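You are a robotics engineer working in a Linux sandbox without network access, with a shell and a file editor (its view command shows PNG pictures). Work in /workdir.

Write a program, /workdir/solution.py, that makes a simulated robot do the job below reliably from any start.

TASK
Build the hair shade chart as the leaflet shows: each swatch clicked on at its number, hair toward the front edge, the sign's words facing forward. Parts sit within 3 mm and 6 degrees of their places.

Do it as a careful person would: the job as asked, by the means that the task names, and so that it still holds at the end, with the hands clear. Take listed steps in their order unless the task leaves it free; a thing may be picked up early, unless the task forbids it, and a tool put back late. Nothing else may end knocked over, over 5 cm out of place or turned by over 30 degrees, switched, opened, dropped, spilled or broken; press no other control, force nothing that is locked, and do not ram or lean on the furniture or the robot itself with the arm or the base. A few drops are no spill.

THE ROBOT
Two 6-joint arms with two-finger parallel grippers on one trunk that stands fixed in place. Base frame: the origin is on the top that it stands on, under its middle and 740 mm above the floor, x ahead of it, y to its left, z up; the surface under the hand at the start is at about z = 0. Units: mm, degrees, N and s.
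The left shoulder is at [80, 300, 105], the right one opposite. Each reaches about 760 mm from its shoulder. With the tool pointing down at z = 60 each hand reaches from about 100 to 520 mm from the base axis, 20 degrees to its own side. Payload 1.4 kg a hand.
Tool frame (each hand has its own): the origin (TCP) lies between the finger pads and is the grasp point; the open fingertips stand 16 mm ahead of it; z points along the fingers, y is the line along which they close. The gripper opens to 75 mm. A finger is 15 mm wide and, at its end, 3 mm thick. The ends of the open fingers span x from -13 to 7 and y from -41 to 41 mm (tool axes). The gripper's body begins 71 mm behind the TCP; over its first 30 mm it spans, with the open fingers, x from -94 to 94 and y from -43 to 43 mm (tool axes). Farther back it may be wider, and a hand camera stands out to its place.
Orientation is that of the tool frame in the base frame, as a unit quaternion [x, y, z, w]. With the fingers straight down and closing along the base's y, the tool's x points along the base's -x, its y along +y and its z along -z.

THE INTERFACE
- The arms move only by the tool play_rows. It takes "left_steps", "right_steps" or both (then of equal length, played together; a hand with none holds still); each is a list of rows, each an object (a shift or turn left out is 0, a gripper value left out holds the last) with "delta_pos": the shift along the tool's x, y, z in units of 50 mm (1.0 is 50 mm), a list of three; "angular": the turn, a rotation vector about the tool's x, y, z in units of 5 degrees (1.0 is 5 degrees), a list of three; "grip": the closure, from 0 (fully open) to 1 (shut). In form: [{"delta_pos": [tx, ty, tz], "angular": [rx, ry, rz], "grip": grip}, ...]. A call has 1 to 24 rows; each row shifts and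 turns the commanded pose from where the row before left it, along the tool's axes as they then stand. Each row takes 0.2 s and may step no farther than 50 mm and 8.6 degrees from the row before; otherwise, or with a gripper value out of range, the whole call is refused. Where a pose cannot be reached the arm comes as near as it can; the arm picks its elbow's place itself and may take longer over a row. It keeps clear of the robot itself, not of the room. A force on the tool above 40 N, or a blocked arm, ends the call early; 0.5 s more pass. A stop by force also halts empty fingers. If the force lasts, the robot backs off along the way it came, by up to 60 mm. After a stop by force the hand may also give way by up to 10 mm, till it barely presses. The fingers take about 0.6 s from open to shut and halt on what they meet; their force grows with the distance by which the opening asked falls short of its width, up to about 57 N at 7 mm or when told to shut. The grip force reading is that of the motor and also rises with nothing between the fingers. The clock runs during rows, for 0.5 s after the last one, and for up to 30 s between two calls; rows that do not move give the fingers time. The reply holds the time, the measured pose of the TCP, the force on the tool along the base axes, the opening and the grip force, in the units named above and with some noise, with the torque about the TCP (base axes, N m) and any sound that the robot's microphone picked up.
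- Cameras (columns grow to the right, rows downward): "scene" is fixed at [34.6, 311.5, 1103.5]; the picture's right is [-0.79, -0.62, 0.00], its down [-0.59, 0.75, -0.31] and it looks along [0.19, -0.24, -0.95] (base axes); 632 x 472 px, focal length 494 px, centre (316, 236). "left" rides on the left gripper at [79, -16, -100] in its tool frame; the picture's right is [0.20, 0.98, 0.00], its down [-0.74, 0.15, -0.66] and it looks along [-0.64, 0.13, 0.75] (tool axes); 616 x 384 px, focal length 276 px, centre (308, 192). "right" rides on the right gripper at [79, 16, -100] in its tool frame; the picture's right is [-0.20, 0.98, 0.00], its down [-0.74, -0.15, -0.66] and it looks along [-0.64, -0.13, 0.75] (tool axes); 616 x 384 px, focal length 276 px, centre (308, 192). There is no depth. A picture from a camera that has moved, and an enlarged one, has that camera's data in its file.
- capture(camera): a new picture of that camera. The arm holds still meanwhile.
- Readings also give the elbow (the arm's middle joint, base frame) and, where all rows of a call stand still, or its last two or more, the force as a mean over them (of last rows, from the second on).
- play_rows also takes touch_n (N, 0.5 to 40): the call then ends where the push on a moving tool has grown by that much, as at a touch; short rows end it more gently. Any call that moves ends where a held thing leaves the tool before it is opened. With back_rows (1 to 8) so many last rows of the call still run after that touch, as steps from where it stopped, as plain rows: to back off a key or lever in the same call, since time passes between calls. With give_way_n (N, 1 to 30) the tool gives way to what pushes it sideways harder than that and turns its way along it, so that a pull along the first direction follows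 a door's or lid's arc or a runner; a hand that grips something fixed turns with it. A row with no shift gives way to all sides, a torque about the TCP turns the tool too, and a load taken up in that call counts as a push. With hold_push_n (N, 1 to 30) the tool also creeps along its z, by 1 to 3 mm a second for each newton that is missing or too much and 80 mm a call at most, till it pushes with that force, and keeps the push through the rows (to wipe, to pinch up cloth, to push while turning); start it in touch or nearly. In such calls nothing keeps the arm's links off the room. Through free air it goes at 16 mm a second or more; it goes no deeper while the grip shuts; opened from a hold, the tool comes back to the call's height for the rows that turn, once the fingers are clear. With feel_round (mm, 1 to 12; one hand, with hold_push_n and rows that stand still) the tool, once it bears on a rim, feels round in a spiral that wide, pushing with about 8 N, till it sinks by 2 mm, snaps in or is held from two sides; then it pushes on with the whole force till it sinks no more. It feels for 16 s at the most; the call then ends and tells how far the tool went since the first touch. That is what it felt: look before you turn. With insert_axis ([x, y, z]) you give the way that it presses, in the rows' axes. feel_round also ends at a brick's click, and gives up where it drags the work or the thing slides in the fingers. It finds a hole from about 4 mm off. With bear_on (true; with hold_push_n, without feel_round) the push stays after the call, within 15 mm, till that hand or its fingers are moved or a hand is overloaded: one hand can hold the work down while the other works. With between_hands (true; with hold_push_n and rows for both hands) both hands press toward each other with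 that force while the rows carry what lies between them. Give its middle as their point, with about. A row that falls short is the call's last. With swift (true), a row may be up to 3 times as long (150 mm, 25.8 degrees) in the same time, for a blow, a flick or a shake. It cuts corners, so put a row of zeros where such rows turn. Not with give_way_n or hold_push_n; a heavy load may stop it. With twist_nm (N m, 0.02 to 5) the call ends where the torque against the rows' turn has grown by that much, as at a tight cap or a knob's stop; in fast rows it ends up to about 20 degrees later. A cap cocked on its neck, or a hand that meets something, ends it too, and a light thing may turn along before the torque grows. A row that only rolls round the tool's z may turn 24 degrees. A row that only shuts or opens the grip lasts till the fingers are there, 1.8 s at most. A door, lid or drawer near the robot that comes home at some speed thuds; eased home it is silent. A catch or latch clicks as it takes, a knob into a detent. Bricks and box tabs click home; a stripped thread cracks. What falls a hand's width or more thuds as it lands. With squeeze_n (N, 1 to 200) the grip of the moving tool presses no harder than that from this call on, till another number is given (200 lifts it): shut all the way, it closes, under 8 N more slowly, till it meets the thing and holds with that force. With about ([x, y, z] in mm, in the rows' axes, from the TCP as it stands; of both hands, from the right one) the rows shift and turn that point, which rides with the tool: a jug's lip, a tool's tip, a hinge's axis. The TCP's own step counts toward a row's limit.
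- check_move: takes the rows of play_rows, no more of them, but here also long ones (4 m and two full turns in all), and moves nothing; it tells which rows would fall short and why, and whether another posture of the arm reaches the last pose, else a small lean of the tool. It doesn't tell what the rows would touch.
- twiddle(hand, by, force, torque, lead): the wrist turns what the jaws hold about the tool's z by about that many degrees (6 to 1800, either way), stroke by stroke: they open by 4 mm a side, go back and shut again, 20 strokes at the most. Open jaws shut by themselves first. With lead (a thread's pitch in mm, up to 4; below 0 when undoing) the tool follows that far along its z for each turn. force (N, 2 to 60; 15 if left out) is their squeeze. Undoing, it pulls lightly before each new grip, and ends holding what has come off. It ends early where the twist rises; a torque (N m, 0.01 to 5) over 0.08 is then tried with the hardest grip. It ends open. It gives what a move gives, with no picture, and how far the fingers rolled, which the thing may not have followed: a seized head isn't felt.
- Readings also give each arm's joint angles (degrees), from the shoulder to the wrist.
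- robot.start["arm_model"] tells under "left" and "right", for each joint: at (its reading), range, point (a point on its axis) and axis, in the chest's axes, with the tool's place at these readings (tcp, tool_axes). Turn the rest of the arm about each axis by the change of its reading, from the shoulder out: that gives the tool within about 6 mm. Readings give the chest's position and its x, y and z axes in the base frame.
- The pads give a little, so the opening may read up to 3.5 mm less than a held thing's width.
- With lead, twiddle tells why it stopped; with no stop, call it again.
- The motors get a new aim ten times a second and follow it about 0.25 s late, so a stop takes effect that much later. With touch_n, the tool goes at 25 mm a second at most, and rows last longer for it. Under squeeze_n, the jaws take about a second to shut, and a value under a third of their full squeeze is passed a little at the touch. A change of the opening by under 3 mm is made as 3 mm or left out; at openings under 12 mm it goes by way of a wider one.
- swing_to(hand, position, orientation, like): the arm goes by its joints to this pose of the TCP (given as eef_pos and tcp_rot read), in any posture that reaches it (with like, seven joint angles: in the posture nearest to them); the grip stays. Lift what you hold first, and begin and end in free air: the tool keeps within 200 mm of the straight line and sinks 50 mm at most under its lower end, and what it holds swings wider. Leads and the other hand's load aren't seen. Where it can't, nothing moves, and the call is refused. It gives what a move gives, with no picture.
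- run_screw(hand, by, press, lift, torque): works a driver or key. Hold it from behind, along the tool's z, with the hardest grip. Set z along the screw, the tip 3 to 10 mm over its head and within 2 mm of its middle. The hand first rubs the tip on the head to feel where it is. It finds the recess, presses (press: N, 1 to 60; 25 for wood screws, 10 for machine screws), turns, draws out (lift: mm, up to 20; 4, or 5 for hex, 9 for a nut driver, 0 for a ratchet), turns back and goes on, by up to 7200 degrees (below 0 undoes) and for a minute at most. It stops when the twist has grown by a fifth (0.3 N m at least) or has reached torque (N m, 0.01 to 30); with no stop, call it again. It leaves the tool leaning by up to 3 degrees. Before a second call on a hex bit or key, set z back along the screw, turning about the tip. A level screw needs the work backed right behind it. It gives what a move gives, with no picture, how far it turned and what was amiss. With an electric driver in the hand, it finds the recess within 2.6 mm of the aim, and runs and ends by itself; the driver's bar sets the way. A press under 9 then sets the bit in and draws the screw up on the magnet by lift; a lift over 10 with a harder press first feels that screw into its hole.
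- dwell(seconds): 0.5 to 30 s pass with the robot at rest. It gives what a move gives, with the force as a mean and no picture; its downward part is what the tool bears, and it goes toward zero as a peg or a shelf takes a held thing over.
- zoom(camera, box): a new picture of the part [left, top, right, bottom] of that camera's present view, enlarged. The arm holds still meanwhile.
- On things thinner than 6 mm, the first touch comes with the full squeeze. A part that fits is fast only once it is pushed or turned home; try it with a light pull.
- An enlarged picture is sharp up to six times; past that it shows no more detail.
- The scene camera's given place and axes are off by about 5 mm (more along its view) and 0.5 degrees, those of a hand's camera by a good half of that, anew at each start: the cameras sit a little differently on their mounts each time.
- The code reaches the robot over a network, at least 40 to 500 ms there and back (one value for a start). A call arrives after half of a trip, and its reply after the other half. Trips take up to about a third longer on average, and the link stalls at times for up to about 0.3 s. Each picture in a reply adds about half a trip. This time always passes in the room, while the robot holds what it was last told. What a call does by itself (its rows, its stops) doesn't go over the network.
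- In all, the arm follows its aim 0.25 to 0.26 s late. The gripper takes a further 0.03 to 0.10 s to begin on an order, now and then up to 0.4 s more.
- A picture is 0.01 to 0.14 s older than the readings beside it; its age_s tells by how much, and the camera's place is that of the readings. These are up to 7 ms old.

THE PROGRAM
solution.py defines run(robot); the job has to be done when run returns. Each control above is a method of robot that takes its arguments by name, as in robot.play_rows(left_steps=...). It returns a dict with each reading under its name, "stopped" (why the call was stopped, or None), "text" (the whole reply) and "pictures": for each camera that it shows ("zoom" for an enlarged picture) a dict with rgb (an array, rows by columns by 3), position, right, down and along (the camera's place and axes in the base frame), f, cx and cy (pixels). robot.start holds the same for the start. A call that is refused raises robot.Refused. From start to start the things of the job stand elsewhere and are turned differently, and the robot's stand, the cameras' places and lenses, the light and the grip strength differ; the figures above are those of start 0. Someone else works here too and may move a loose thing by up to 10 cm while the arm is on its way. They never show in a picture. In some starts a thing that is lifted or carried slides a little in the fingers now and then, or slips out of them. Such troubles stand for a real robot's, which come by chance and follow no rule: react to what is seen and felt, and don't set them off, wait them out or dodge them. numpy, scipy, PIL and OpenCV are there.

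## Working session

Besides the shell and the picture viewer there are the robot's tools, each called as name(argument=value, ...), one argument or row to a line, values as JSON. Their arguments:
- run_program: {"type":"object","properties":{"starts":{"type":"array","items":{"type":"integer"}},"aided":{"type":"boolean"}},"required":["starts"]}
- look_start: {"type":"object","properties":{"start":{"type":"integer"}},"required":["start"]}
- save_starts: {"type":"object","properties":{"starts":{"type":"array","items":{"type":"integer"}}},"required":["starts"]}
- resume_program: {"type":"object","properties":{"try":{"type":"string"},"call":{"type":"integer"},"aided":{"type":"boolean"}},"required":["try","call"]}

Start 0 reads:
t: 0.0
left_eef_pos: [396.2, 296.3, 112.6]
left_tcp_rot: [0.0, 1.0, -0.003, -0.013]
left_wrist_force: [0.0, -1.2, 0.0]
left_wrist_torque: [0.02, -0.02, -0.01]
left_gripper_width: 75.1
left_gripper_force: 0.0
left_joint angles: [0.4, 25.7, 0.0, 76.1, 79.8, 89.6, 0.4]
left_elbow: [193.9, 299.1, 343.1]
right_eef_pos: [398.0, -296.4, 119.1]
right_tcp_rot: [0.001, 1.0, 0.003, -0.017]
right_wrist_force: [0.4, 0.2, 0.0]
right_wrist_torque: [0.01, -0.03, 0.02]
right_gripper_width: 75.1
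right_gripper_force: 0.1
right_joint angles: [0.4, 26.6, 0.0, 73.3, 82.0, 89.6, 0.5]
right_elbow: [198.1, -298.8, 341.2]
chest position: [0.1, -0.1, 105.0]
chest axes: [[1.0, 0.0, 0.0], [0.0, 1.0, 0.0], [0.0, 0.0, 1.0]]
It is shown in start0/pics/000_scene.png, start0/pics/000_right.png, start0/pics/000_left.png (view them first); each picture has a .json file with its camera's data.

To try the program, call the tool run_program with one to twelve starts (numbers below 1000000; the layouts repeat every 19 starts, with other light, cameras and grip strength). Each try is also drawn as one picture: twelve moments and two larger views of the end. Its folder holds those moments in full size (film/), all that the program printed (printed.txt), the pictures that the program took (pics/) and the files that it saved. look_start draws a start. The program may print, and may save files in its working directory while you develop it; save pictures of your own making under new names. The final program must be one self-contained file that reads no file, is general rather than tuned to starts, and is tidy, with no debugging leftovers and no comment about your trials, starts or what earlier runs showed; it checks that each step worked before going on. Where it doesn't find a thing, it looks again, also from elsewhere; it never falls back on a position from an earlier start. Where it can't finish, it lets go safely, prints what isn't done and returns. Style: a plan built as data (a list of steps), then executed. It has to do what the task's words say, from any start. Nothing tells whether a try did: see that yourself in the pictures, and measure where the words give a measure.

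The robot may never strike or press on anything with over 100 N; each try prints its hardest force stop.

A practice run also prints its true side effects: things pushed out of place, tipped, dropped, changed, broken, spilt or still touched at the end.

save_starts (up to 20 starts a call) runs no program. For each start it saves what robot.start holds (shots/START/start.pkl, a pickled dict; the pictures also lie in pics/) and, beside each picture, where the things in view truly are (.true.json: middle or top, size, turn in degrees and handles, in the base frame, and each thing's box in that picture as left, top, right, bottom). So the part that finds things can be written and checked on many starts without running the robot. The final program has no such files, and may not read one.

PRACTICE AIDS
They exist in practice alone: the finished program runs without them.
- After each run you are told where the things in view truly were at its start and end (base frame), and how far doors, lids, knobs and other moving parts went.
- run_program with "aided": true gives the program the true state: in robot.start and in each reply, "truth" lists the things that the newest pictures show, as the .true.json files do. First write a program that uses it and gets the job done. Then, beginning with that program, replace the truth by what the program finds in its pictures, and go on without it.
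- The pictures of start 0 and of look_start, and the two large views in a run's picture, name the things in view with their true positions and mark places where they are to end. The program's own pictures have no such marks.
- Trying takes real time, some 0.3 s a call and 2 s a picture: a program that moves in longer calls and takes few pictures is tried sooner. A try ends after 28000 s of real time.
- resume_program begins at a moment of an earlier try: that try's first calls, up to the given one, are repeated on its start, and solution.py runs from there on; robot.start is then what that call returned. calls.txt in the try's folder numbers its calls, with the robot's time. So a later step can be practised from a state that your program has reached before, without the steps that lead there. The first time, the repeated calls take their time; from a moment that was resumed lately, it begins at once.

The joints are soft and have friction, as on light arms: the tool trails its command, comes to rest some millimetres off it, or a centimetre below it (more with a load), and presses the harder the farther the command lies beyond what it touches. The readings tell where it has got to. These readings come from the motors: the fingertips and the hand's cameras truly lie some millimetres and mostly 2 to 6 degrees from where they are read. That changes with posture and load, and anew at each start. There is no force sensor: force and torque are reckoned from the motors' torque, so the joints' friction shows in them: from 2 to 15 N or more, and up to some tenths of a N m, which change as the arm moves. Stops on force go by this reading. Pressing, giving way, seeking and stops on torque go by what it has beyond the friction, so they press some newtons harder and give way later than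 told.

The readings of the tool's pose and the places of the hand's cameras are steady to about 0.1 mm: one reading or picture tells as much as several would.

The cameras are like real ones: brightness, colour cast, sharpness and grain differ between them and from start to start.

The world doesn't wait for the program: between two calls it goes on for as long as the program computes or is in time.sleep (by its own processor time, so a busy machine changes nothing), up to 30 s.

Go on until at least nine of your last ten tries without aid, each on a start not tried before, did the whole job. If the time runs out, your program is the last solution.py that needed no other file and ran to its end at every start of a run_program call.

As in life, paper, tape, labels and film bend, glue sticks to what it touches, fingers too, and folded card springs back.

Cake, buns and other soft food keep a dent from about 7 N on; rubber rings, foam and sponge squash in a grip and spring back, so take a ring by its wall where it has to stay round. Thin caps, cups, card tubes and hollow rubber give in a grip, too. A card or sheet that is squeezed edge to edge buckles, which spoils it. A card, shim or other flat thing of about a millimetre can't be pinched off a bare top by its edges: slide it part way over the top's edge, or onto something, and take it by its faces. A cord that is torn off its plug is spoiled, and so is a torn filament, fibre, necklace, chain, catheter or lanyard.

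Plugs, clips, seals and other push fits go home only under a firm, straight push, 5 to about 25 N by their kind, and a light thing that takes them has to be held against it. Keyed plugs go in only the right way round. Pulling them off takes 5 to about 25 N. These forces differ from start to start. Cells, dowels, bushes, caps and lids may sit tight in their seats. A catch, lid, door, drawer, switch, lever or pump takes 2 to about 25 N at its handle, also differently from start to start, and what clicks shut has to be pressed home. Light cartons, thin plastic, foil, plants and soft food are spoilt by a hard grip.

```bash
cd /workdir && ls -laR . | head -50 && cat start0/pics/*.json; nproc; free -g; python3 -c "import cv2, numpy, scipy; print(cv2.__version__, numpy.__version__, scipy.__version__)"
```

```text
.:
total 16
drwxr-xr-x  4 agent agent 4096 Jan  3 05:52 .
drwxr-xr-x 22 root  root  4096 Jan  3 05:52 ..
drwxr-xr-x  2 agent agent 4096 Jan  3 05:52 pics
drwxr-xr-x  3 agent agent 4096 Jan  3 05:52 start0

./pics:
total 8
drwxr-xr-x 2 agent agent 4096 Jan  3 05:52 .
drwxr-xr-x 4 agent agent 4096 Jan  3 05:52 ..

./start0:
total 12
drwxr-xr-x 3 agent agent 4096 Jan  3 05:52 .
drwxr-xr-x 4 agent agent 4096 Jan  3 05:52 ..
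drwxr-xr-x 2 agent agent 4096 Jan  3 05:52 pics

./start0/pics:
total 1184
drwxr-xr-x 2 agent agent   4096 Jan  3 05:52 .
drwxr-xr-x 3 agent agent   4096 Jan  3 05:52 ..
-rw-r--r-- 1 agent agent    196 Jan  1  1970 000_left.json
-rw-r--r-- 1 agent agent 382951 Jan  1  1970 000_left.png
-rw-r--r-- 1 agent agent    197 Jan  1  1970 000_right.json
-rw-r--r-- 1 agent agent 303066 Jan  1  1970 000_right.png
-rw-r--r-- 1 agent agent    193 Jan  1  1970 000_scene.json
-rw-r--r-- 1 agent agent 503105 Jan  1  1970 000_scene.png
{"position": [320.2, 280.0, 214.0], "right": [-0.2015, 0.9794, -0.0005], "down": [0.7552, 0.1558, 0.6366], "along": [0.6237, 0.1279, -0.7711], "f": 275.5, "cx": 308.0, "cy": 192.0, "age_s": 0.026}{"position": [323.1, -281.3, 222.1], "right": [0.205, 0.9788, -0.0006], "down": [0.7592, -0.1586, 0.6312], "along": [0.6177, -0.1299, -0.7757], "f": 275.5, "cx": 308.0, "cy": 192.0, "age_s": 0.051}{"position": [34.6, 311.5, 1103.5], "right": [-0.7855, -0.6188, 0.0], "down": [-0.588, 0.7464, -0.3118], "along": [0.193, -0.245, -0.9501], "f": 493.8, "cx": 316.0, "cy": 236.0, "age_s": 0.022}2
               total        used        free      shared  buff/cache   available
Mem:               3           0           3           0           0           3
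Swap:              0           0           0
4.12.0 2.3.5 1.16.1
```

View /workdir/start0/pics/000_scene.png

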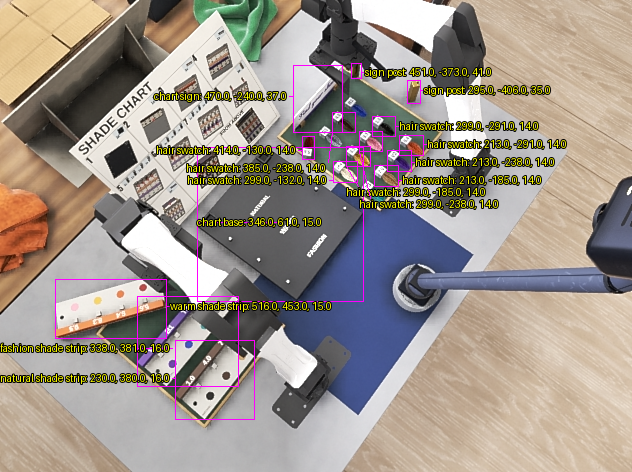

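View /workdir/start0/pics/000_right.png

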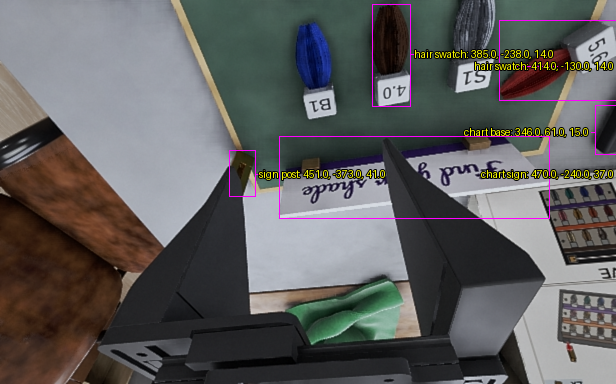

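View /workdir/start0/pics/000_left.png

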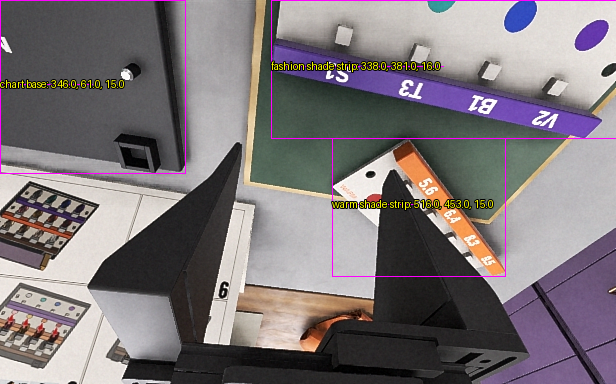

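save_starts(
  starts=[0,1,2,3,4,5,6,7,8,9,10,11,12,13,14,15,16,17,18],
)

```text
shots/0: start.pkl, pics/000_scene.true.json, pics/000_right.true.json, pics/000_left.true.json
shots/1: start.pkl, pics/000_scene.true.json, pics/000_right.true.json, pics/000_left.true.json
shots/2: start.pkl, pics/000_scene.true.json, pics/000_right.true.json, pics/000_left.true.json
shots/3: start.pkl, pics/000_scene.true.json, pics/000_right.true.json, pics/000_left.true.json
shots/4: start.pkl, pics/000_scene.true.json, pics/000_right.true.json, pics/000_left.true.json
shots/5: start.pkl, pics/000_scene.true.json, pics/000_right.true.json, pics/000_left.true.json
shots/6: start.pkl, pics/000_scene.true.json, pics/000_right.true.json, pics/000_left.true.json
shots/7: start.pkl, pics/000_scene.true.json, pics/000_right.true.json, pics/000_left.true.json
shots/8: start.pkl, pics/000_scene.true.json, pics/000_right.true.json, pics/000_left.true.json
shots/9: start.pkl, pics/000_scene.true.json, pics/000_right.true.json, pics/000_left.true.json
shots/10: start.pkl, pics/000_scene.true.json, pics/000_right.true.json, pics/000_left.true.json
shots/11: start.pkl, pics/000_scene.true.json, pics/000_right.true.json, pics/000_left.true.json
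shots/12: start.pkl, pics/000_scene.true.json, pics/000_right.true.json, pics/000_left.true.json
shots/13: start.pkl, pics/000_scene.true.json, pics/000_right.true.json, pics/000_left.true.json
shots/14: start.pkl, pics/000_scene.true.json, pics/000_right.true.json, pics/000_left.true.json
shots/15: start.pkl, pics/000_scene.true.json, pics/000_right.true.json, pics/000_left.true.json
shots/16: start.pkl, pics/000_scene.true.json, pics/000_right.true.json, pics/000_left.true.json
shots/17: start.pkl, pics/000_scene.true.json, pics/000_right.true.json, pics/000_left.true.json
shots/18: start.pkl, pics/000_scene.true.json, pics/000_right.true.json, pics/000_left.true.json
```

```bash
cd /workdir && ls -R shots/0 && cat shots/0/pics/000_scene.true.json; echo; python3 -c "
import pickle
d=pickle.load(open('shots/0/start.pkl','rb'))
for k,v in d.items():
    if k=='pictures':
        for c,p in v.items(): print(c,{kk:(vv.shape if kk=='rgb' else vv) for kk,vv in p.items()})
    else: print(k,repr(v))
"
```

```text
shots/0:
pics
start.pkl

shots/0/pics:
000_left.json
000_left.png
000_left.true.json
000_right.json
000_right.png
000_right.true.json
000_scene.json
000_scene.png
000_scene.true.json
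{"time_s": 0.0, "things": [{"name": "chart base", "centre": [346.0, 61.0, 15.0], "size": [260.0, 296.0, 29.0], "yaw": -88.0, "tilt": 0, "foot_top_z": [0.0, 29.0], "box": [197, 147, 363, 301]}, {"name": "sign post", "centre": [451.0, -373.0, 41.0], "size": [18.0, 18.0, 70.0], "yaw": 137.0, "tilt": 0, "foot_top_z": [6.0, 76.0], "box": [351, 63, 361, 78]}, {"name": "sign post", "centre": [295.0, -406.0, 35.0], "size": [18.0, 18.0, 70.0], "yaw": -128.0, "tilt": 0, "foot_top_z": [0.0, 70.0], "box": [407, 80, 420, 103]}, {"name": "chart sign", "centre": [470.0, -240.0, 37.0], "size": [192.0, 4.0, 62.0], "yaw": -90.0, "tilt": 0, "foot_top_z": [6.0, 68.0], "box": [293, 65, 342, 132]}, {"name": "fashion shade strip", "centre": [338.0, 381.0, 16.0], "size": [240.0, 80.0, 20.0], "yaw": -89.0, "tilt": 0, "foot_top_z": [6.0, 26.0], "box": [137, 296, 238, 386]}, {"name": "natural shade strip", "centre": [230.0, 380.0, 16.0], "size": [240.0, 80.0, 20.0], "yaw": -89.0, "tilt": 0, "foot_top_z": [6.0, 26.0], "box": [175, 340, 254, 419]}, {"name": "warm shade strip", "centre": [516.0, 453.0, 15.0], "size": [240.0, 80.0, 20.0], "yaw": 54.0, "tilt": 3, "foot_top_z": [0.0, 30.0], "box": [55, 279, 166, 338]}, {"name": "hair swatch", "centre": [299.0, -291.0, 14.0], "size": [24.0, 60.0, 17.0], "yaw": -90.0, "tilt": 1, "foot_top_z": [5.0, 23.0], "box": [372, 116, 395, 136]}, {"name": "hair swatch", "centre": [385.0, -238.0, 14.0], "size": [24.0, 60.0, 17.0], "yaw": -90.0, "tilt": 1, "foot_top_z": [5.0, 23.0], "box": [332, 112, 355, 132]}, {"name": "hair swatch", "centre": [213.0, -185.0, 14.0], "size": [24.0, 60.0, 17.0], "yaw": -90.0, "tilt": 1, "foot_top_z": [5.0, 23.0], "box": [374, 165, 398, 186]}, {"name": "hair swatch", "centre": [299.0, -132.0, 14.0], "size": [24.0, 60.0, 17.0], "yaw": -90.0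, "tilt": 1, "foot_top_z": [5.0, 23.0], "box": [333, 161, 357, 182]}, {"name": "hair swatch", "centre": [414.0, -130.0, 14.0], "size": [24.0, 60.0, 17.0], "yaw": 31.0, "tilt": 1, "foot_top_z": [5.0, 23.0], "box": [302, 136, 314, 159]}, {"name": "hair swatch", "centre": [213.0, -291.0, 14.0], "size": [24.0, 60.0, 17.0], "yaw": -90.0, "tilt": 1, "foot_top_z": [5.0, 23.0], "box": [399, 135, 423, 155]}, {"name": "hair swatch", "centre": [299.0, -185.0, 14.0], "size": [24.0, 60.0, 17.0], "yaw": -90.0, "tilt": 1, "foot_top_z": [5.0, 23.0], "box": [346, 146, 370, 166]}, {"name": "hair swatch", "centre": [299.0, -238.0, 14.0], "size": [24.0, 60.0, 17.0], "yaw": -90.0, "tilt": 1, "foot_top_z": [5.0, 23.0], "box": [359, 131, 382, 151]}, {"name": "hair swatch", "centre": [213.0, -238.0, 14.0], "size": [24.0, 60.0, 17.0], "yaw": -90.0, "tilt": 1, "foot_top_z": [5.0, 23.0], "box": [387, 150, 411, 171]}]}
stopped None
text 't: 0.0\nleft_eef_pos: [396.2, 296.3, 112.6]\nleft_tcp_rot: [0.0, 1.0, -0.003, -0.013]\nleft_wrist_force: [0.0, -1.2, 0.0]\nleft_wrist_torque: [0.02, -0.02, -0.01]\nleft_gripper_width: 75.1\nleft_gripper_force: 0.0\nleft_joint angles: [0.4, 25.7, 0.0, 76.1, 79.8, 89.6, 0.4]\nleft_elbow: [193.9, 299.1, 343.1]\nright_eef_pos: [398.0, -296.4, 119.1]\nright_tcp_rot: [0.001, 1.0, 0.003, -0.017]\nright_wrist_force: [0.4, 0.2, 0.0]\nright_wrist_torque: [0.01, -0.03, 0.02]\nright_gripper_width: 75.1\nright_gripper_force: 0.1\nright_joint angles: [0.4, 26.6, 0.0, 73.3, 82.0, 89.6, 0.5]\nright_elbow: [198.1, -298.8, 341.2]\nchest position: [0.1, -0.1, 105.0]\nchest axes: [[1.0, 0.0, 0.0], [0.0, 1.0, 0.0], [0.0, 0.0, 1.0]]'
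t 0.0
left_eef_pos [396.2, 296.3, 112.6]
left_tcp_rot [0.0, 1.0, -0.003, -0.013]
left_wrist_force [0.0, -1.2, 0.0]
left_wrist_torque [0.02, -0.02, -0.01]
left_gripper_width 75.1
left_gripper_force 0.0
left_joint angles [0.4, 25.7, 0.0, 76.1, 79.8, 89.6, 0.4]
left_elbow [193.9, 299.1, 343.1]
right_eef_pos [398.0, -296.4, 119.1]
right_tcp_rot [0.001, 1.0, 0.003, -0.017]
right_wrist_force [0.4, 0.2, 0.0]
right_wrist_torque [0.01, -0.03, 0.02]
right_gripper_width 75.1
right_gripper_force 0.1
right_joint angles [0.4, 26.6, 0.0, 73.3, 82.0, 89.6, 0.5]
right_elbow [198.1, -298.8, 341.2]
chest position [0.1, -0.1, 105.0]
chest axes [[1.0, 0.0, 0.0], [0.0, 1.0, 0.0], [0.0, 0.0, 1.0]]
scene {'position': array([  34.6,  311.5, 1103.5]), 'right': array([-0.7855, -0.6188,  0.    ]), 'down': array([-0.588 ,  0.7464, -0.3118]), 'along': array([ 0.193 , -0.245 , -0.9501]), 'f': 493.8, 'cx': 316.0, 'cy': 236.0, 'age_s': 0.022, 'rgb': (472, 632, 3)}
right {'position': array([ 323.1, -281.3,  222.1]), 'right': array([ 2.050e-01,  9.788e-01, -6.000e-04]), 'down': array([ 0.7592, -0.1586,  0.6312]), 'along': array([ 0.6177, -0.1299, -0.7757]), 'f': 275.5, 'cx': 308.0, 'cy': 192.0, 'age_s': 0.051, 'rgb': (384, 616, 3)}
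left {'position': array([320.2, 280. , 214. ]), 'right': array([-2.015e-01,  9.794e-01, -5.000e-04]), 'down': array([0.7552, 0.1558, 0.6366]), 'along': array([ 0.6237,  0.1279, -0.7711]), 'f': 275.5, 'cx': 308.0, 'cy': 192.0, 'age_s': 0.026, 'rgb': (384, 616, 3)}
arm_model {'left': {'at': [0.42, 25.7, 0.0, 76.05, 79.76, 89.64, 0.38], 'range': [[-148.0, 173.0], [-88.0, 118.0], [0.0, 0.0], [2.0, 175.0], [-88.0, 88.0], [2.0, 178.0], [-118.0, 118.0]], 'point': [[60.0, 300.0, -40.9], [80.0, 299.8, 0.0], [80.0, 299.8, 0.0], [194.5, 299.0, 237.9], [446.6, 297.1, 246.7], [484.1, 296.9, 171.7], [443.7, 297.0, 137.5]], 'axis': [[0.0, 0.0, -1.0], [0.0074, 1.0, 0.0], [0.0, 0.0, 0.0], [0.0074, 1.0, 0.0], [0.0074, 1.0, 0.0], [0.9996, -0.0074, -0.0265], [0.0266, 0.006, 0.9996]], 'slides': [False, False, False, False, False, False, False], 'tcp': [396.2, 296.2, 7.7], 'tool_axes': [[-0.9996, 0.0008, 0.0266], [0.0006, 1.0, -0.006], [-0.0266, -0.006, -0.9996]]}, 'right': {'at': [0.38, 26.62, 0.0, 73.28, 82.02, 89.64, 0.47], 'range': [[-148.0, 173.0], [-88.0, 118.0], [0.0, 0.0], [2.0, 175.0], [-88.0, 88.0], [2.0, 178.0], [-118.0, 118.0]], 'point': [[60.0, -300.0, -40.9], [80.0, -299.8, 0.0], [80.0, -299.8, 0.0], [198.3, -299.1, 236.0], [450.0, -297.4, 253.0], [487.0, -297.2, 177.7], [446.3, -297.2, 143.8]], 'axis': [[0.0, 0.0, 1.0], [-0.0067, 1.0, 0.0], [0.0, 0.0, 0.0], [-0.0067, 1.0, 0.0], [-0.0067, 1.0, 0.0], [-0.9994, -0.0067, 0.0336], [-0.0336, 0.006, -0.9994]], 'slides': [False, False, False, False, False, False, False], 'tcp': [397.9, -296.4, 14.3], 'tool_axes': [[-0.9994, 0.0015, 0.0336], [0.0017, 1.0, 0.0059], [-0.0336, 0.006, -0.9994]]}}
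```

View /workdir/shots/0/pics/000_scene.png

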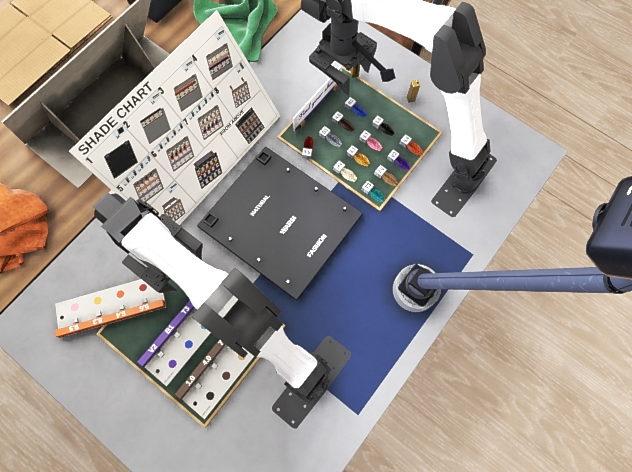

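```bash
cd /workdir && mkdir -p v && python3 -c "
from PIL import Image
for g in range(5):
    im=Image.new('RGB',(632*2,472*2))
    for i in range(4):
        s=1+g*4+i
        if s>18: break
        im.paste(Image.open(f'shots/{s}/pics/000_scene.png'),((i%2)*632,(i//2)*472))
    im.save(f'v/g{g}.png')
"
python3 -c "
import json
for s in range(19):
    d=json.load(open(f'shots/{s}/pics/000_scene.true.json'))
    c=json.load(open(f'shots/{s}/pics/000_scene.json'))
    print('START',s,c['position'],c['f'])
    sw=[]
    for t in d['things']:
        if t['name']=='hair swatch': sw.append((*map(int,t['centre']),int(t['yaw']),t['tilt']))
        else: print('  ',t['name'],[int(x) for x in t['centre']],[int(x) for x in t['size']],t['yaw'],t['tilt'])
    print('  sw',len(sw),sorted(sw))
" | head -70
```

```text
START 0 [34.6, 311.5, 1103.5] 493.8
   chart base [346, 61, 15] [260, 296, 29] -88.0 0
   sign post [451, -373, 41] [18, 18, 70] 137.0 0
   sign post [295, -406, 35] [18, 18, 70] -128.0 0
   chart sign [470, -240, 37] [192, 4, 62] -90.0 0
   fashion shade strip [338, 381, 16] [240, 80, 20] -89.0 0
   natural shade strip [230, 380, 16] [240, 80, 20] -89.0 0
   warm shade strip [516, 453, 15] [240, 80, 20] 54.0 3
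  sw 9 [(213, -291, 14, -90, 1), (213, -238, 14, -90, 1), (213, -185, 14, -90, 1), (299, -291, 14, -90, 1), (299, -238, 14, -90, 1), (299, -185, 14, -90, 1), (299, -132, 14, -90, 1), (385, -238, 14, -90, 1), (414, -130, 14, 31, 1)]
START 1 [-234.7, 326.2, 1403.2] 648.4
   chart base [339, 110, 15] [260, 296, 29] -87.0 0
   sign post [536, -249, 9] [18, 18, 70] -89.0 90
   sign post [435, -304, 41] [18, 18, 70] 99.0 0
   chart sign [466, -200, 37] [192, 4, 62] -93.0 0
   fashion shade strip [335, 430, 16] [240, 80, 20] -90.0 0
   natural shade strip [227, 430, 16] [240, 80, 20] -90.0 0
   warm shade strip [485, 483, 17] [240, 80, 20] -101.0 7
  sw 9 [(206, -235, 14, -93, 1), (209, -183, 14, -93, 1), (212, -130, 14, -93, 1), (292, -241, 14, -93, 1), (295, -188, 14, -93, 1), (298, -135, 14, -93, 1), (301, -82, 14, -93, 1), (381, -193, 14, -93, 1), (387, -87, 14, -93, 1)]
START 2 [-446.2, -964.9, 1385.9] 648.4
   chart base [330, 70, 15] [260, 296, 29] -90.0 0
   sign post [539, -335, 9] [18, 18, 70] -57.0 90
   sign post [330, -373, 41] [18, 18, 70] 97.0 0
   chart sign [470, -240, 37] [192, 4, 62] -90.0 0
   fashion shade strip [332, 336, 16] [240, 80, 20] 95.0 0
   natural shade strip [227, 380, 16] [240, 80, 20] -90.0 0
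   warm shade strip [443, 380, 16] [240, 80, 20] -90.0 0
  sw 9 [(213, -291, 14, -90, 1), (213, -238, 14, -90, 1), (213, -132, 14, -90, 1), (299, -291, 14, -90, 1), (299, -238, 14, -90, 1), (299, -185, 14, -90, 1), (385, -238, 14, -90, 1), (385, -132, 14, -90, 1), (388, -291, 14, 66, 1)]
START 3 [39.4, 144.6, 1135.2] 521.6
   chart base [341, 93, 15] [260, 296, 29] -91.0 0
   sign post [378, -404, 35] [18, 18, 70] 65.0 0
   sign post [431, -414, 35] [18, 18, 70] 96.0 0
   chart sign [470, -240, 37] [192, 4, 62] -90.0 0
   fashion shade strip [335, 380, 16] [240, 80, 20] -90.0 0
   natural shade strip [227, 380, 16] [240, 80, 20] -90.0 0
   warm shade strip [517, 445, 15] [240, 80, 20] 120.0 3
  sw 9 [(213, -291, 14, -90, 1), (213, -238, 14, -90, 1), (213, -185, 14, -90, 1), (299, -291, 14, -90, 1), (299, -238, 14, -90, 1), (299, -185, 14, -90, 1), (299, -132, 14, -90, 1), (385, -238, 14, -90, 1), (385, -132, 14, -90, 1)]
START 4 [5.2, 201.4, 1078.6] 531.5
   chart base [345, 85, 15] [260, 296, 29] -94.0 0
   sign post [439, -223, 41] [18, 18, 70] 103.0 0
   sign post [331, -359, 41] [18, 18, 70] 45.0 0
   chart sign [470, -240, 37] [192, 4, 62] -90.0 0
   fashion shade strip [335, 380, 16] [240, 80, 20] -90.0 0
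   natural shade strip [227, 380, 16] [240, 80, 20] -90.0 0
   warm shade strip [443, 380, 16] [240, 80, 20] -90.0 0
  sw 9 [(213, -291, 14, -90, 1), (213, -238, 14, -90, 1), (213, -185, 14, -90, 1), (299, -291, 14, -90, 1), (299, -238, 14, -90, 1), (299, -132, 14, -90, 1), (303, -196, 14, 96, 1), (385, -238, 14, -90, 1), (385, -132, 14, -90, 1)]
START 5 [-50.3, 200.5, 1109.8] 521.1
   chart base [341, 60, 15] [260, 296, 29] -91.0 0
   sign post [439, -156, 41] [18, 18, 70] 57.0 0
   sign post [437, -364, 41] [18, 18, 70] 176.0 0
   chart sign [470, -240, 37] [192, 4, 62] -90.0 0
   fashion shade strip [339, 383, 16] [240, 80, 20] -91.0 0
   natural shade strip [231, 386, 16] [240, 80, 20] -91.0 0
   warm shade strip [447, 461, 16] [240, 80, 20] 95.0 0
  sw 9 [(213, -291, 14, -90, 1), (213, -238, 14, -90, 1), (213, -185, 14, -90, 1), (299, -291, 14, -90, 1), (299, -238, 14, -90, 1), (299, -185, 14, -90, 1), (299, -132, 14, -90, 1), (385, -238, 14, -90, 1), (385, -132, 14, -90, 1)]
START 6 [51.3, 201.0, 1127.5] 515.7
   chart base [343, 55, 15] [260, 296, 29] -88.0 0
   sign post [445, -198, 41] [18, 18, 70] -20.0 0
   sign post [297, -335, 41] [18, 18, 70] -43.0 0
   chart sign [475, -243, 37] [192, 4, 62] -89.0 0
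   fashion shade strip [337, 391, 16] [240, 80, 20] -89.0 0
   natural shade strip [229, 389, 16] [240, 80, 20] -89.0 0
   warm shade strip [486, 462, 17] [240, 80, 20] -78.0 7
  sw 9 [(217, -194, 14, -89, 1), (218, -247, 14, -89, 1), (219, -300, 14, -89, 1), (301, -139, 14, -89, 1), (303, -192, 14, -89, 1), (304, -245, 14, -89, 1), (305, -298, 14, -89, 1), (387, -137, 14, -89, 1), (390, -243, 14, -89, 1)]
START 7 [51.8, 226.5, 1115.3] 492.1
   chart base [348, 92, 15] [260, 296, 29] -91.0 0
   sign post [331, -414, 9] [18, 18, 70] -77.0 90
   sign post [314, -337, 41] [18, 18, 70] 12.0 0
   chart sign [470, -240, 37] [192, 4, 62] -90.0 0
   fashion shade strip [335, 380, 16] [240, 80, 20] -90.0 0
   natural shade strip [227, 380, 16] [240, 80, 20] -90.0 0Exception ignored on flushing sys.stdout:
BrokenPipeError: [Errno 32] Broken pipe
```

View /workdir/v/g0.png

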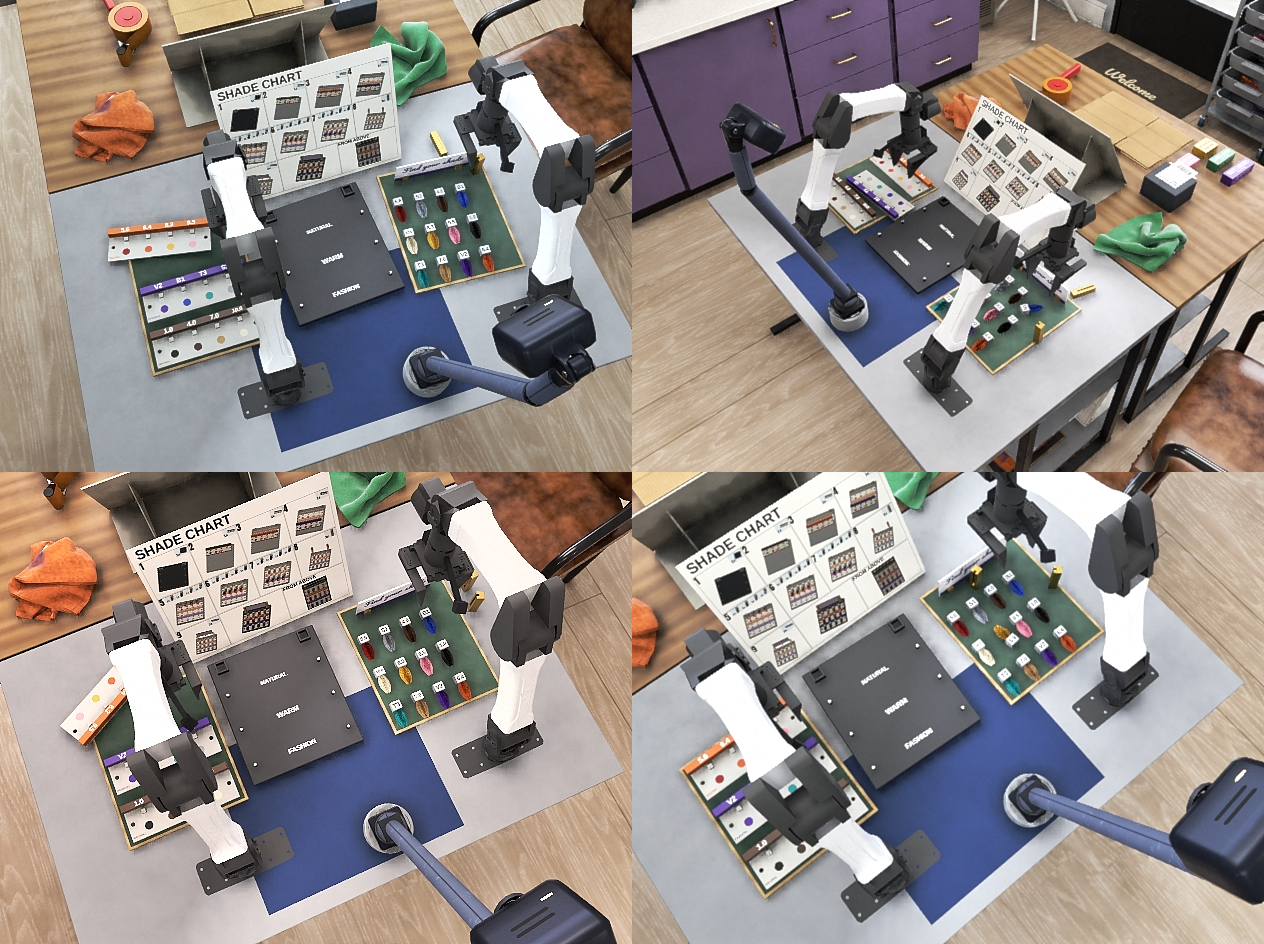

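```bash
cd /workdir && python3 -c "
import json
for s in range(19):
    T={}
    for cam in ['scene','left','right']:
        d=json.load(open(f'shots/{s}/pics/000_{cam}.true.json'))
        for t in d['things']: T[(t['name'],tuple(t['centre']))]=t
    c=json.load(open(f'shots/{s}/pics/000_scene.json'))
    out=[]
    ys=[t['yaw'] for t in T.values() if t['name']=='hair swatch']
    m=sorted(ys)[len(ys)//2]
    for t in T.values():
        if t['name']=='hair swatch' and abs(t['yaw']-m)<2: continue
        n=t['name'].replace('chart ','').replace('sign post','post').replace('hair ','')[:4]
        out.append(f\"{n}{[int(x) for x in t['centre']]}y{int(t['yaw'])}t{t['tilt']}\".replace(' ',''))
    print(s,[int(x) for x in c['position']],int(c['f']),' '.join(out))
"
```

```text
0 [34, 311, 1103] 493 base[346,61,15]y-88t0 post[451,-373,41]y137t0 post[295,-406,35]y-128t0 sign[470,-240,37]y-90t0 fash[338,381,16]y-89t0 natu[230,380,16]y-89t0 warm[516,453,15]y54t3 swat[414,-130,14]y31t1
1 [-234, 326, 1403] 648 base[339,110,15]y-87t0 post[536,-249,9]y-89t90 post[435,-304,41]y99t0 sign[466,-200,37]y-93t0 fash[335,430,16]y-90t0 natu[227,430,16]y-90t0 warm[485,483,17]y-101t7
2 [-446, -964, 1385] 648 base[330,70,15]y-90t0 post[539,-335,9]y-57t90 post[330,-373,41]y97t0 sign[470,-240,37]y-90t0 fash[332,336,16]y95t0 natu[227,380,16]y-90t0 warm[443,380,16]y-90t0 swat[388,-291,14]y66t1
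3 [39, 144, 1135] 521 base[341,93,15]y-91t0 post[378,-404,35]y65t0 post[431,-414,35]y96t0 sign[470,-240,37]y-90t0 fash[335,380,16]y-90t0 natu[227,380,16]y-90t0 warm[517,445,15]y120t3
4 [5, 201, 1078] 531 base[345,85,15]y-94t0 post[439,-223,41]y103t0 post[331,-359,41]y45t0 sign[470,-240,37]y-90t0 fash[335,380,16]y-90t0 natu[227,380,16]y-90t0 warm[443,380,16]y-90t0 swat[303,-196,14]y96t1
5 [-50, 200, 1109] 521 base[341,60,15]y-91t0 post[439,-156,41]y57t0 post[437,-364,41]y176t0 sign[470,-240,37]y-90t0 fash[339,383,16]y-91t0 natu[231,386,16]y-91t0 warm[447,461,16]y95t0
6 [51, 201, 1127] 515 base[343,55,15]y-88t0 post[445,-198,41]y-20t0 post[297,-335,41]y-43t0 sign[475,-243,37]y-89t0 fash[337,391,16]y-89t0 natu[229,389,16]y-89t0 warm[486,462,17]y-78t7
7 [51, 226, 1115] 492 base[348,92,15]y-91t0 post[331,-414,9]y-77t90 post[314,-337,41]y12t0 sign[470,-240,37]y-90t0 fash[335,380,16]y-90t0 natu[227,380,16]y-90t0 warm[443,380,16]y-90t0 swat[379,-129,14]y-2t1 swat[221,-302,14]y12t1 swat[287,-230,14]y-104t1
8 [20, 341, 1099] 479 base[347,56,15]y-93t0 post[466,-410,9]y-90t90 post[250,-406,35]y131t0 sign[470,-240,37]y-90t0 fash[335,380,16]y-90t0 natu[227,380,16]y-90t0 warm[443,380,16]y-90t0
9 [25, 156, 1131] 552 base[295,102,15]y-91t0 post[392,-221,41]y139t0 post[172,-356,35]y-62t0 sign[420,-190,37]y-90t0 fash[285,430,16]y-90t0 natu[177,430,16]y-90t0 warm[393,430,16]y-90t0 swat[240,-263,14]y-44t1 swat[343,-83,14]y-127t1 swat[166,-242,14]y67t1
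10 [40, 59, 1201] 648 base[355,52,15]y-90t0 post[480,-422,9]y-138t90 post[297,-339,41]y-136t0 sign[470,-240,37]y-90t0 fash[336,373,16]y-90t0 natu[228,373,16]y-90t0 warm[471,428,16]y-85t0
11 [-1, 319, 1067] 476 base[337,48,15]y-88t0 post[229,-407,35]y-68t0 post[427,-363,41]y7t0 sign[470,-240,37]y-90t0 fash[335,380,16]y-90t0 natu[227,380,16]y-90t0 warm[443,380,16]y-90t0 swat[217,-295,14]y-10t1
12 [-83, 491, 986] 483 base[336,15,15]y-90t0 post[348,-393,41]y92t0 post[305,-452,35]y-93t0 sign[470,-290,37]y-90t0 fash[337,359,16]y-89t0 natu[229,357,16]y-89t0 warm[513,404,15]y71t4 swat[413,-193,14]y82t1 swat[195,-294,14]y-75t1
13 [42, 55, 1126] 546 base[332,13,15]y-90t0 post[434,-397,41]y2t0 post[450,-455,35]y48t0 sign[470,-290,37]y-90t0 fash[335,330,16]y-90t0 natu[227,330,16]y-90t0 warm[443,330,16]y-90t0 swat[306,-340,14]y124t1 swat[399,-292,14]y130t1
14 [-93, 245, 1467] 648 base[350,13,15]y-92t0 post[216,-460,35]y93t0 sign[470,-290,37]y-90t0 fash[341,362,16]y-90t0 natu[233,363,16]y-90t0 warm[449,362,16]y-90t0 swat[310,-228,14]y86t1 swat[394,-352,14]y-75t1
15 [19, 324, 1091] 480 base[338,38,15]y-88t0 post[447,-464,35]y31t0 post[331,-453,35]y34t0 sign[470,-290,37]y-90t0 fash[335,330,16]y-90t0 natu[227,330,16]y-90t0 warm[473,369,16]y75t0 swat[305,-362,14]y49t1 swat[203,-290,14]y-102t1
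16 [-514, -948, 1418] 648 base[345,15,15]y-93t0 post[280,-463,35]y-43t0 post[394,-459,35]y-25t0 sign[470,-290,37]y-90t0 fash[335,330,16]y-90t0 natu[227,330,16]y-90t0 warm[518,401,14]y83t5 swat[373,-341,14]y-127t1
17 [33, 215, 1106] 514 base[339,67,15]y-94t0 post[530,-294,9]y-1t90 post[375,-428,9]y-104t90 sign[470,-240,37]y-90t0 fash[335,380,16]y-90t0 natu[227,380,16]y-90t0 warm[443,380,16]y-90t0 swat[297,-242,14]y71t1
18 [-5, 337, 1050] 470 base[346,69,15]y-89t0 post[435,-369,41]y44t0 post[349,-328,41]y-82t0 sign[470,-240,37]y-90t0 fash[335,380,16]y-90t0 natu[227,380,16]y-90t0 warm[443,380,16]y-90t0
```

View /workdir/v/g2.png

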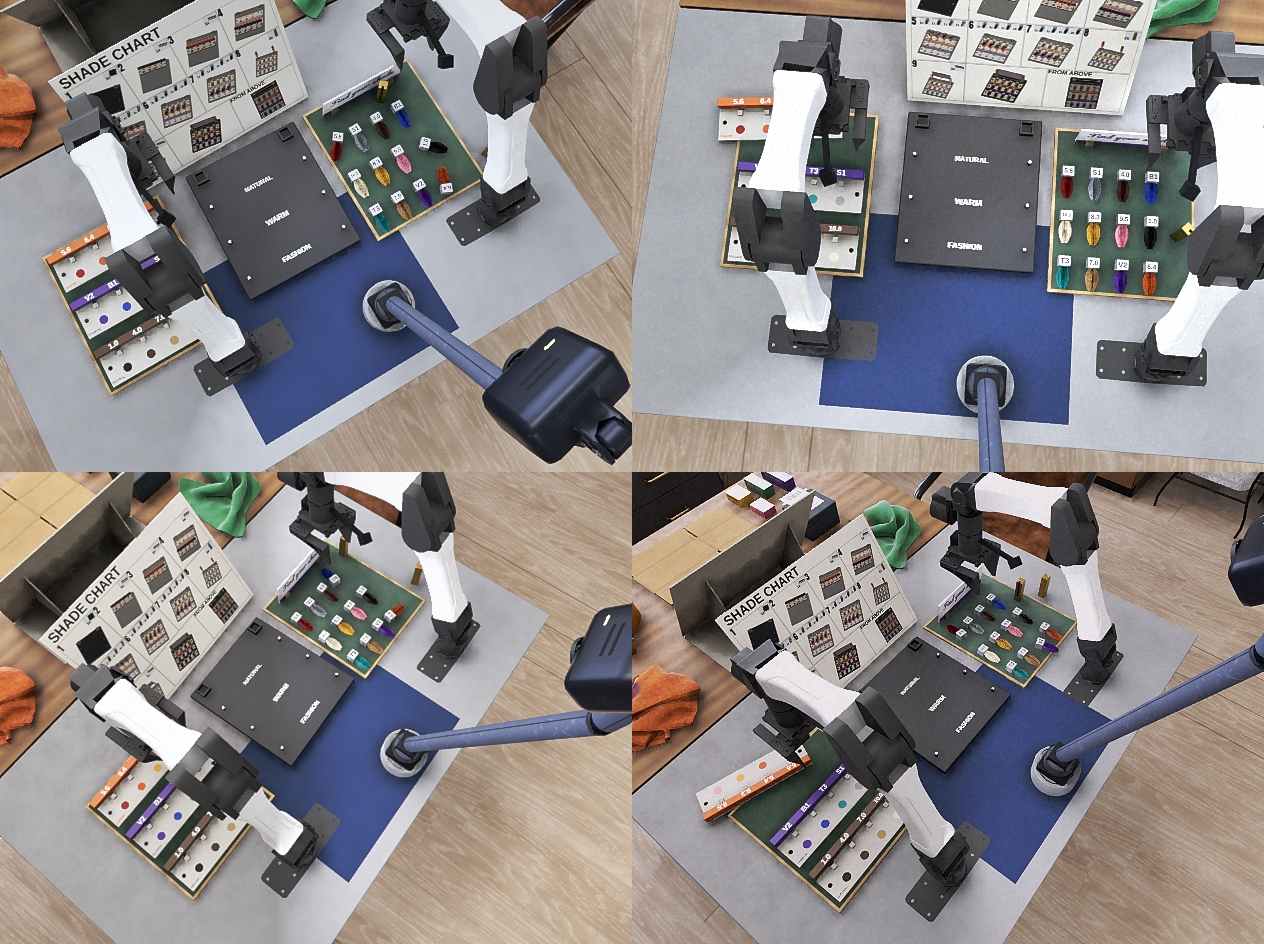

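```bash
cd /workdir && cat > solution.py <<'EOF'
import numpy as np, json, time
def run(robot):
    print([m for m in dir(robot) if not m.startswith('_')])
    print(json.dumps(robot.start.get('truth')))
    for box in [(125,0,365,190),(130,40,250,130),(230,5,350,95),(150,105,270,195),(245,60,365,150),(205,145,365,315),(335,100,505,265),(440,90,500,150),(345,100,425,160),(210,170,270,230)]:
        t=time.time()
        r=robot.zoom(camera='scene',box=list(box))
        p=r['pictures']['zoom']
        print(box,p['rgb'].shape,p['f'],p['cx'],p['cy'],r.get('t'),time.time()-t, p['along'])
    print(r.keys()); print(r['text'])
    r=robot.zoom(camera='right',box=[0,0,616,384]); p=r['pictures']['zoom'];print(p['rgb'].shape,p['f'],p['cx'],p['cy'])
    r=robot.zoom(camera='left',box=[0,0,308,192]); p=r['pictures']['zoom'];print(p['rgb'].shape,p['f'],p['cx'],p['cy'],p['along'])
    r=robot.zoom(camera='left',box=[308,0,616,192]); p=r['pictures']['zoom'];print(p['rgb'].shape,p['f'],p['cx'],p['cy'])
    print(json.dumps(r.get('truth')))
    r=robot.play_rows(left_steps=[{'delta_pos':[0,0,-0.5]}])
    print(r.keys(), r['pictures'].keys()); print(r['text'])
    print(json.dumps(r.get('truth')))
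EOF
```

```text
(no output)
```

run_program(
  starts=[3],
  aided=true,
)

```text
start 3: the program ran to its end; ended at 5 s after 14 calls; force stops 0; side effects: none; picture: runs/002_start3/film.png
truly, at the start (base frame, mm): chart base middle [341.0, 93.0, 15.0], turned -91.0 degrees; sign post middle [378.0, -404.0, 35.0], turned 65.0 degrees; sign post middle [431.0, -414.0, 35.0], turned 96.0 degrees; chart sign middle [470.0, -240.0, 37.0], turned -90.0 degrees; fashion shade strip middle [335.0, 380.0, 16.0], turned -90.0 degrees; natural shade strip middle [227.0, 380.0, 16.0], turned -90.0 degrees; warm shade strip middle [517.0, 445.0, 15.0], turned 120.0 degrees; hair swatch middle [299.0, -291.0, 14.0], turned -90.0 degrees; hair swatch middle [385.0, -238.0, 14.0], turned -90.0 degrees; hair swatch middle [213.0, -185.0, 14.0], turned -90.0 degrees; hair swatch middle [299.0, -132.0, 14.0], turned -90.0 degrees; hair swatch middle [385.0, -132.0, 14.0], turned -90.0 degrees; hair swatch middle [213.0, -291.0, 14.0], turned -90.0 degrees; hair swatch middle [299.0, -185.0, 14.0], turned -90.0 degrees; hair swatch middle [299.0, -238.0, 14.0], turned -90.0 degrees; hair swatch middle [213.0, -238.0, 14.0], turned -90.0 degrees
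truly, at the end (base frame, mm): chart base middle [341.0, 93.0, 15.0], turned -91.0 degrees; sign post middle [378.0, -404.0, 35.0], turned 65.0 degrees; sign post middle [431.0, -414.0, 35.0], turned 96.0 degrees; chart sign middle [470.0, -240.0, 37.0], turned -90.0 degrees; fashion shade strip middle [335.0, 380.0, 16.0], turned -90.0 degrees; natural shade strip middle [227.0, 380.0, 16.0], turned -90.0 degrees; warm shade strip middle [517.0, 445.0, 15.0], turned 120.0 degrees; hair swatch middle [299.0, -291.0, 14.0], turned -90.0 degrees; hair swatch middle [385.0, -238.0, 14.0], turned -90.0 degrees; hair swatch middle [213.0, -185.0, 14.0], turned -90.0 degrees; hair swatch middle [299.0, -132.0, 14.0], turned -90.0 degrees; hair swatch middle [385.0, -132.0, 14.0], turned -90.0 degrees; hair swatch middle [213.0, -291.0, 14.0], turned -90.0 degrees; hair swatch middle [299.0, -185.0, 14.0], turned -90.0 degrees; hair swatch middle [299.0, -238.0, 14.0], turned -90.0 degrees; hair swatch middle [213.0, -238.0, 14.0], turned -90.0 degrees
ripper_force: 0.1
right_joint angles: [0.5, 26.7, 0.0, 73.4, 81.7, 89.4, -0.7]
right_elbow: [199.1, -299.1, 341.1]
left joints allow a turn about the tool's z of: [120.0, -120.0]
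chest position: [0.2, -0.0, 105.0]
chest axes: [[1.0, 0.0, 0.0], [0.0, 1.0, 0.0], [0.0, 0.0, 1.0]]
[{"name": "chart base", "centre": [341.0, 93.0, 15.0], "size": [260.0, 296.0, 29.0], "yaw": -91.0, "tilt": 0, "foot_top_z": [0.0, 29.0]}, {"name": "sign post", "centre": [378.0, -404.0, 35.0], "size": [18.0, 18.0, 70.0], "yaw": 65.0, "tilt": 0, "foot_top_z": [0.0, 70.0]}, {"name": "sign post", "centre": [431.0, -414.0, 35.0], "size": [18.0, 18.0, 70.0], "yaw": 96.0, "tilt": 0, "foot_top_z": [0.0, 70.0]}, {"name": "chart sign", "centre": [470.0, -240.0, 37.0], "size": [192.0, 4.0, 62.0], "yaw": -90.0, "tilt": 0, "foot_top_z": [6.0, 68.0]}, {"name": "fashion shade strip", "centre": [335.0, 380.0, 16.0], "size": [240.0, 80.0, 20.0], "yaw": -90.0, "tilt": 0, "foot_top_z": [6.0, 26.0]}, {"name": "natural shade strip", "centre": [227.0, 380.0, 16.0], "size": [240.0, 80.0, 20.0], "yaw": -90.0, "tilt": 0, "foot_top_z": [6.0, 26.0]}, {"name": "warm shade strip", "centre": [517.0, 445.0, 15.0], "size": [240.0, 80.0, 20.0], "yaw": 120.0, "tilt": 3, "foot_top_z": [0.0, 30.0]}, {"name": "hair swatch", "centre": [299.0, -291.0, 14.0], "size": [24.0, 60.0, 17.0], "yaw": -90.0, "tilt": 1, "foot_top_z": [5.0, 23.0]}, {"name": "hair swatch", "centre": [385.0, -238.0, 14.0], "size": [24.0, 60.0, 17.0], "yaw": -90.0, "tilt": 1, "foot_top_z": [5.0, 23.0]}, {"name": "hair swatch", "centre": [213.0, -185.0, 14.0], "size": [24.0, 60.0, 17.0], "yaw": -90.0, "tilt": 1, "foot_top_z": [5.0, 23.0]}, {"name": "hair swatch", "centre": [299.0, -132.0, 14.0], "size": [24.0, 60.0, 17.0], "yaw": -90.0, "tilt": 1, "foot_top_z": [5.0, 23.0]}, {"name": "hair swatch", "centre": [385.0, -132.0, 14.0], "size": [24.0, 60.0, 17.0], "yaw": -90.0, "tilt": 1, "foot_top_z": [5.0, 23.0]}, {"name": "hair swatch", "centre":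 [213.0, -291.0, 14.0], "size": [24.0, 60.0, 17.0], "yaw": -90.0, "tilt": 1, "foot_top_z": [5.0, 23.0]}, {"name": "hair swatch", "centre": [299.0, -185.0, 14.0], "size": [24.0, 60.0, 17.0], "yaw": -90.0, "tilt": 1, "foot_top_z": [5.0, 23.0]}, {"name": "hair swatch", "centre": [299.0, -238.0, 14.0], "size": [24.0, 60.0, 17.0], "yaw": -90.0, "tilt": 1, "foot_top_z": [5.0, 23.0]}, {"name": "hair swatch", "centre": [213.0, -238.0, 14.0], "size": [24.0, 60.0, 17.0], "yaw": -90.0, "tilt": 1, "foot_top_z": [5.0, 23.0]}]
```

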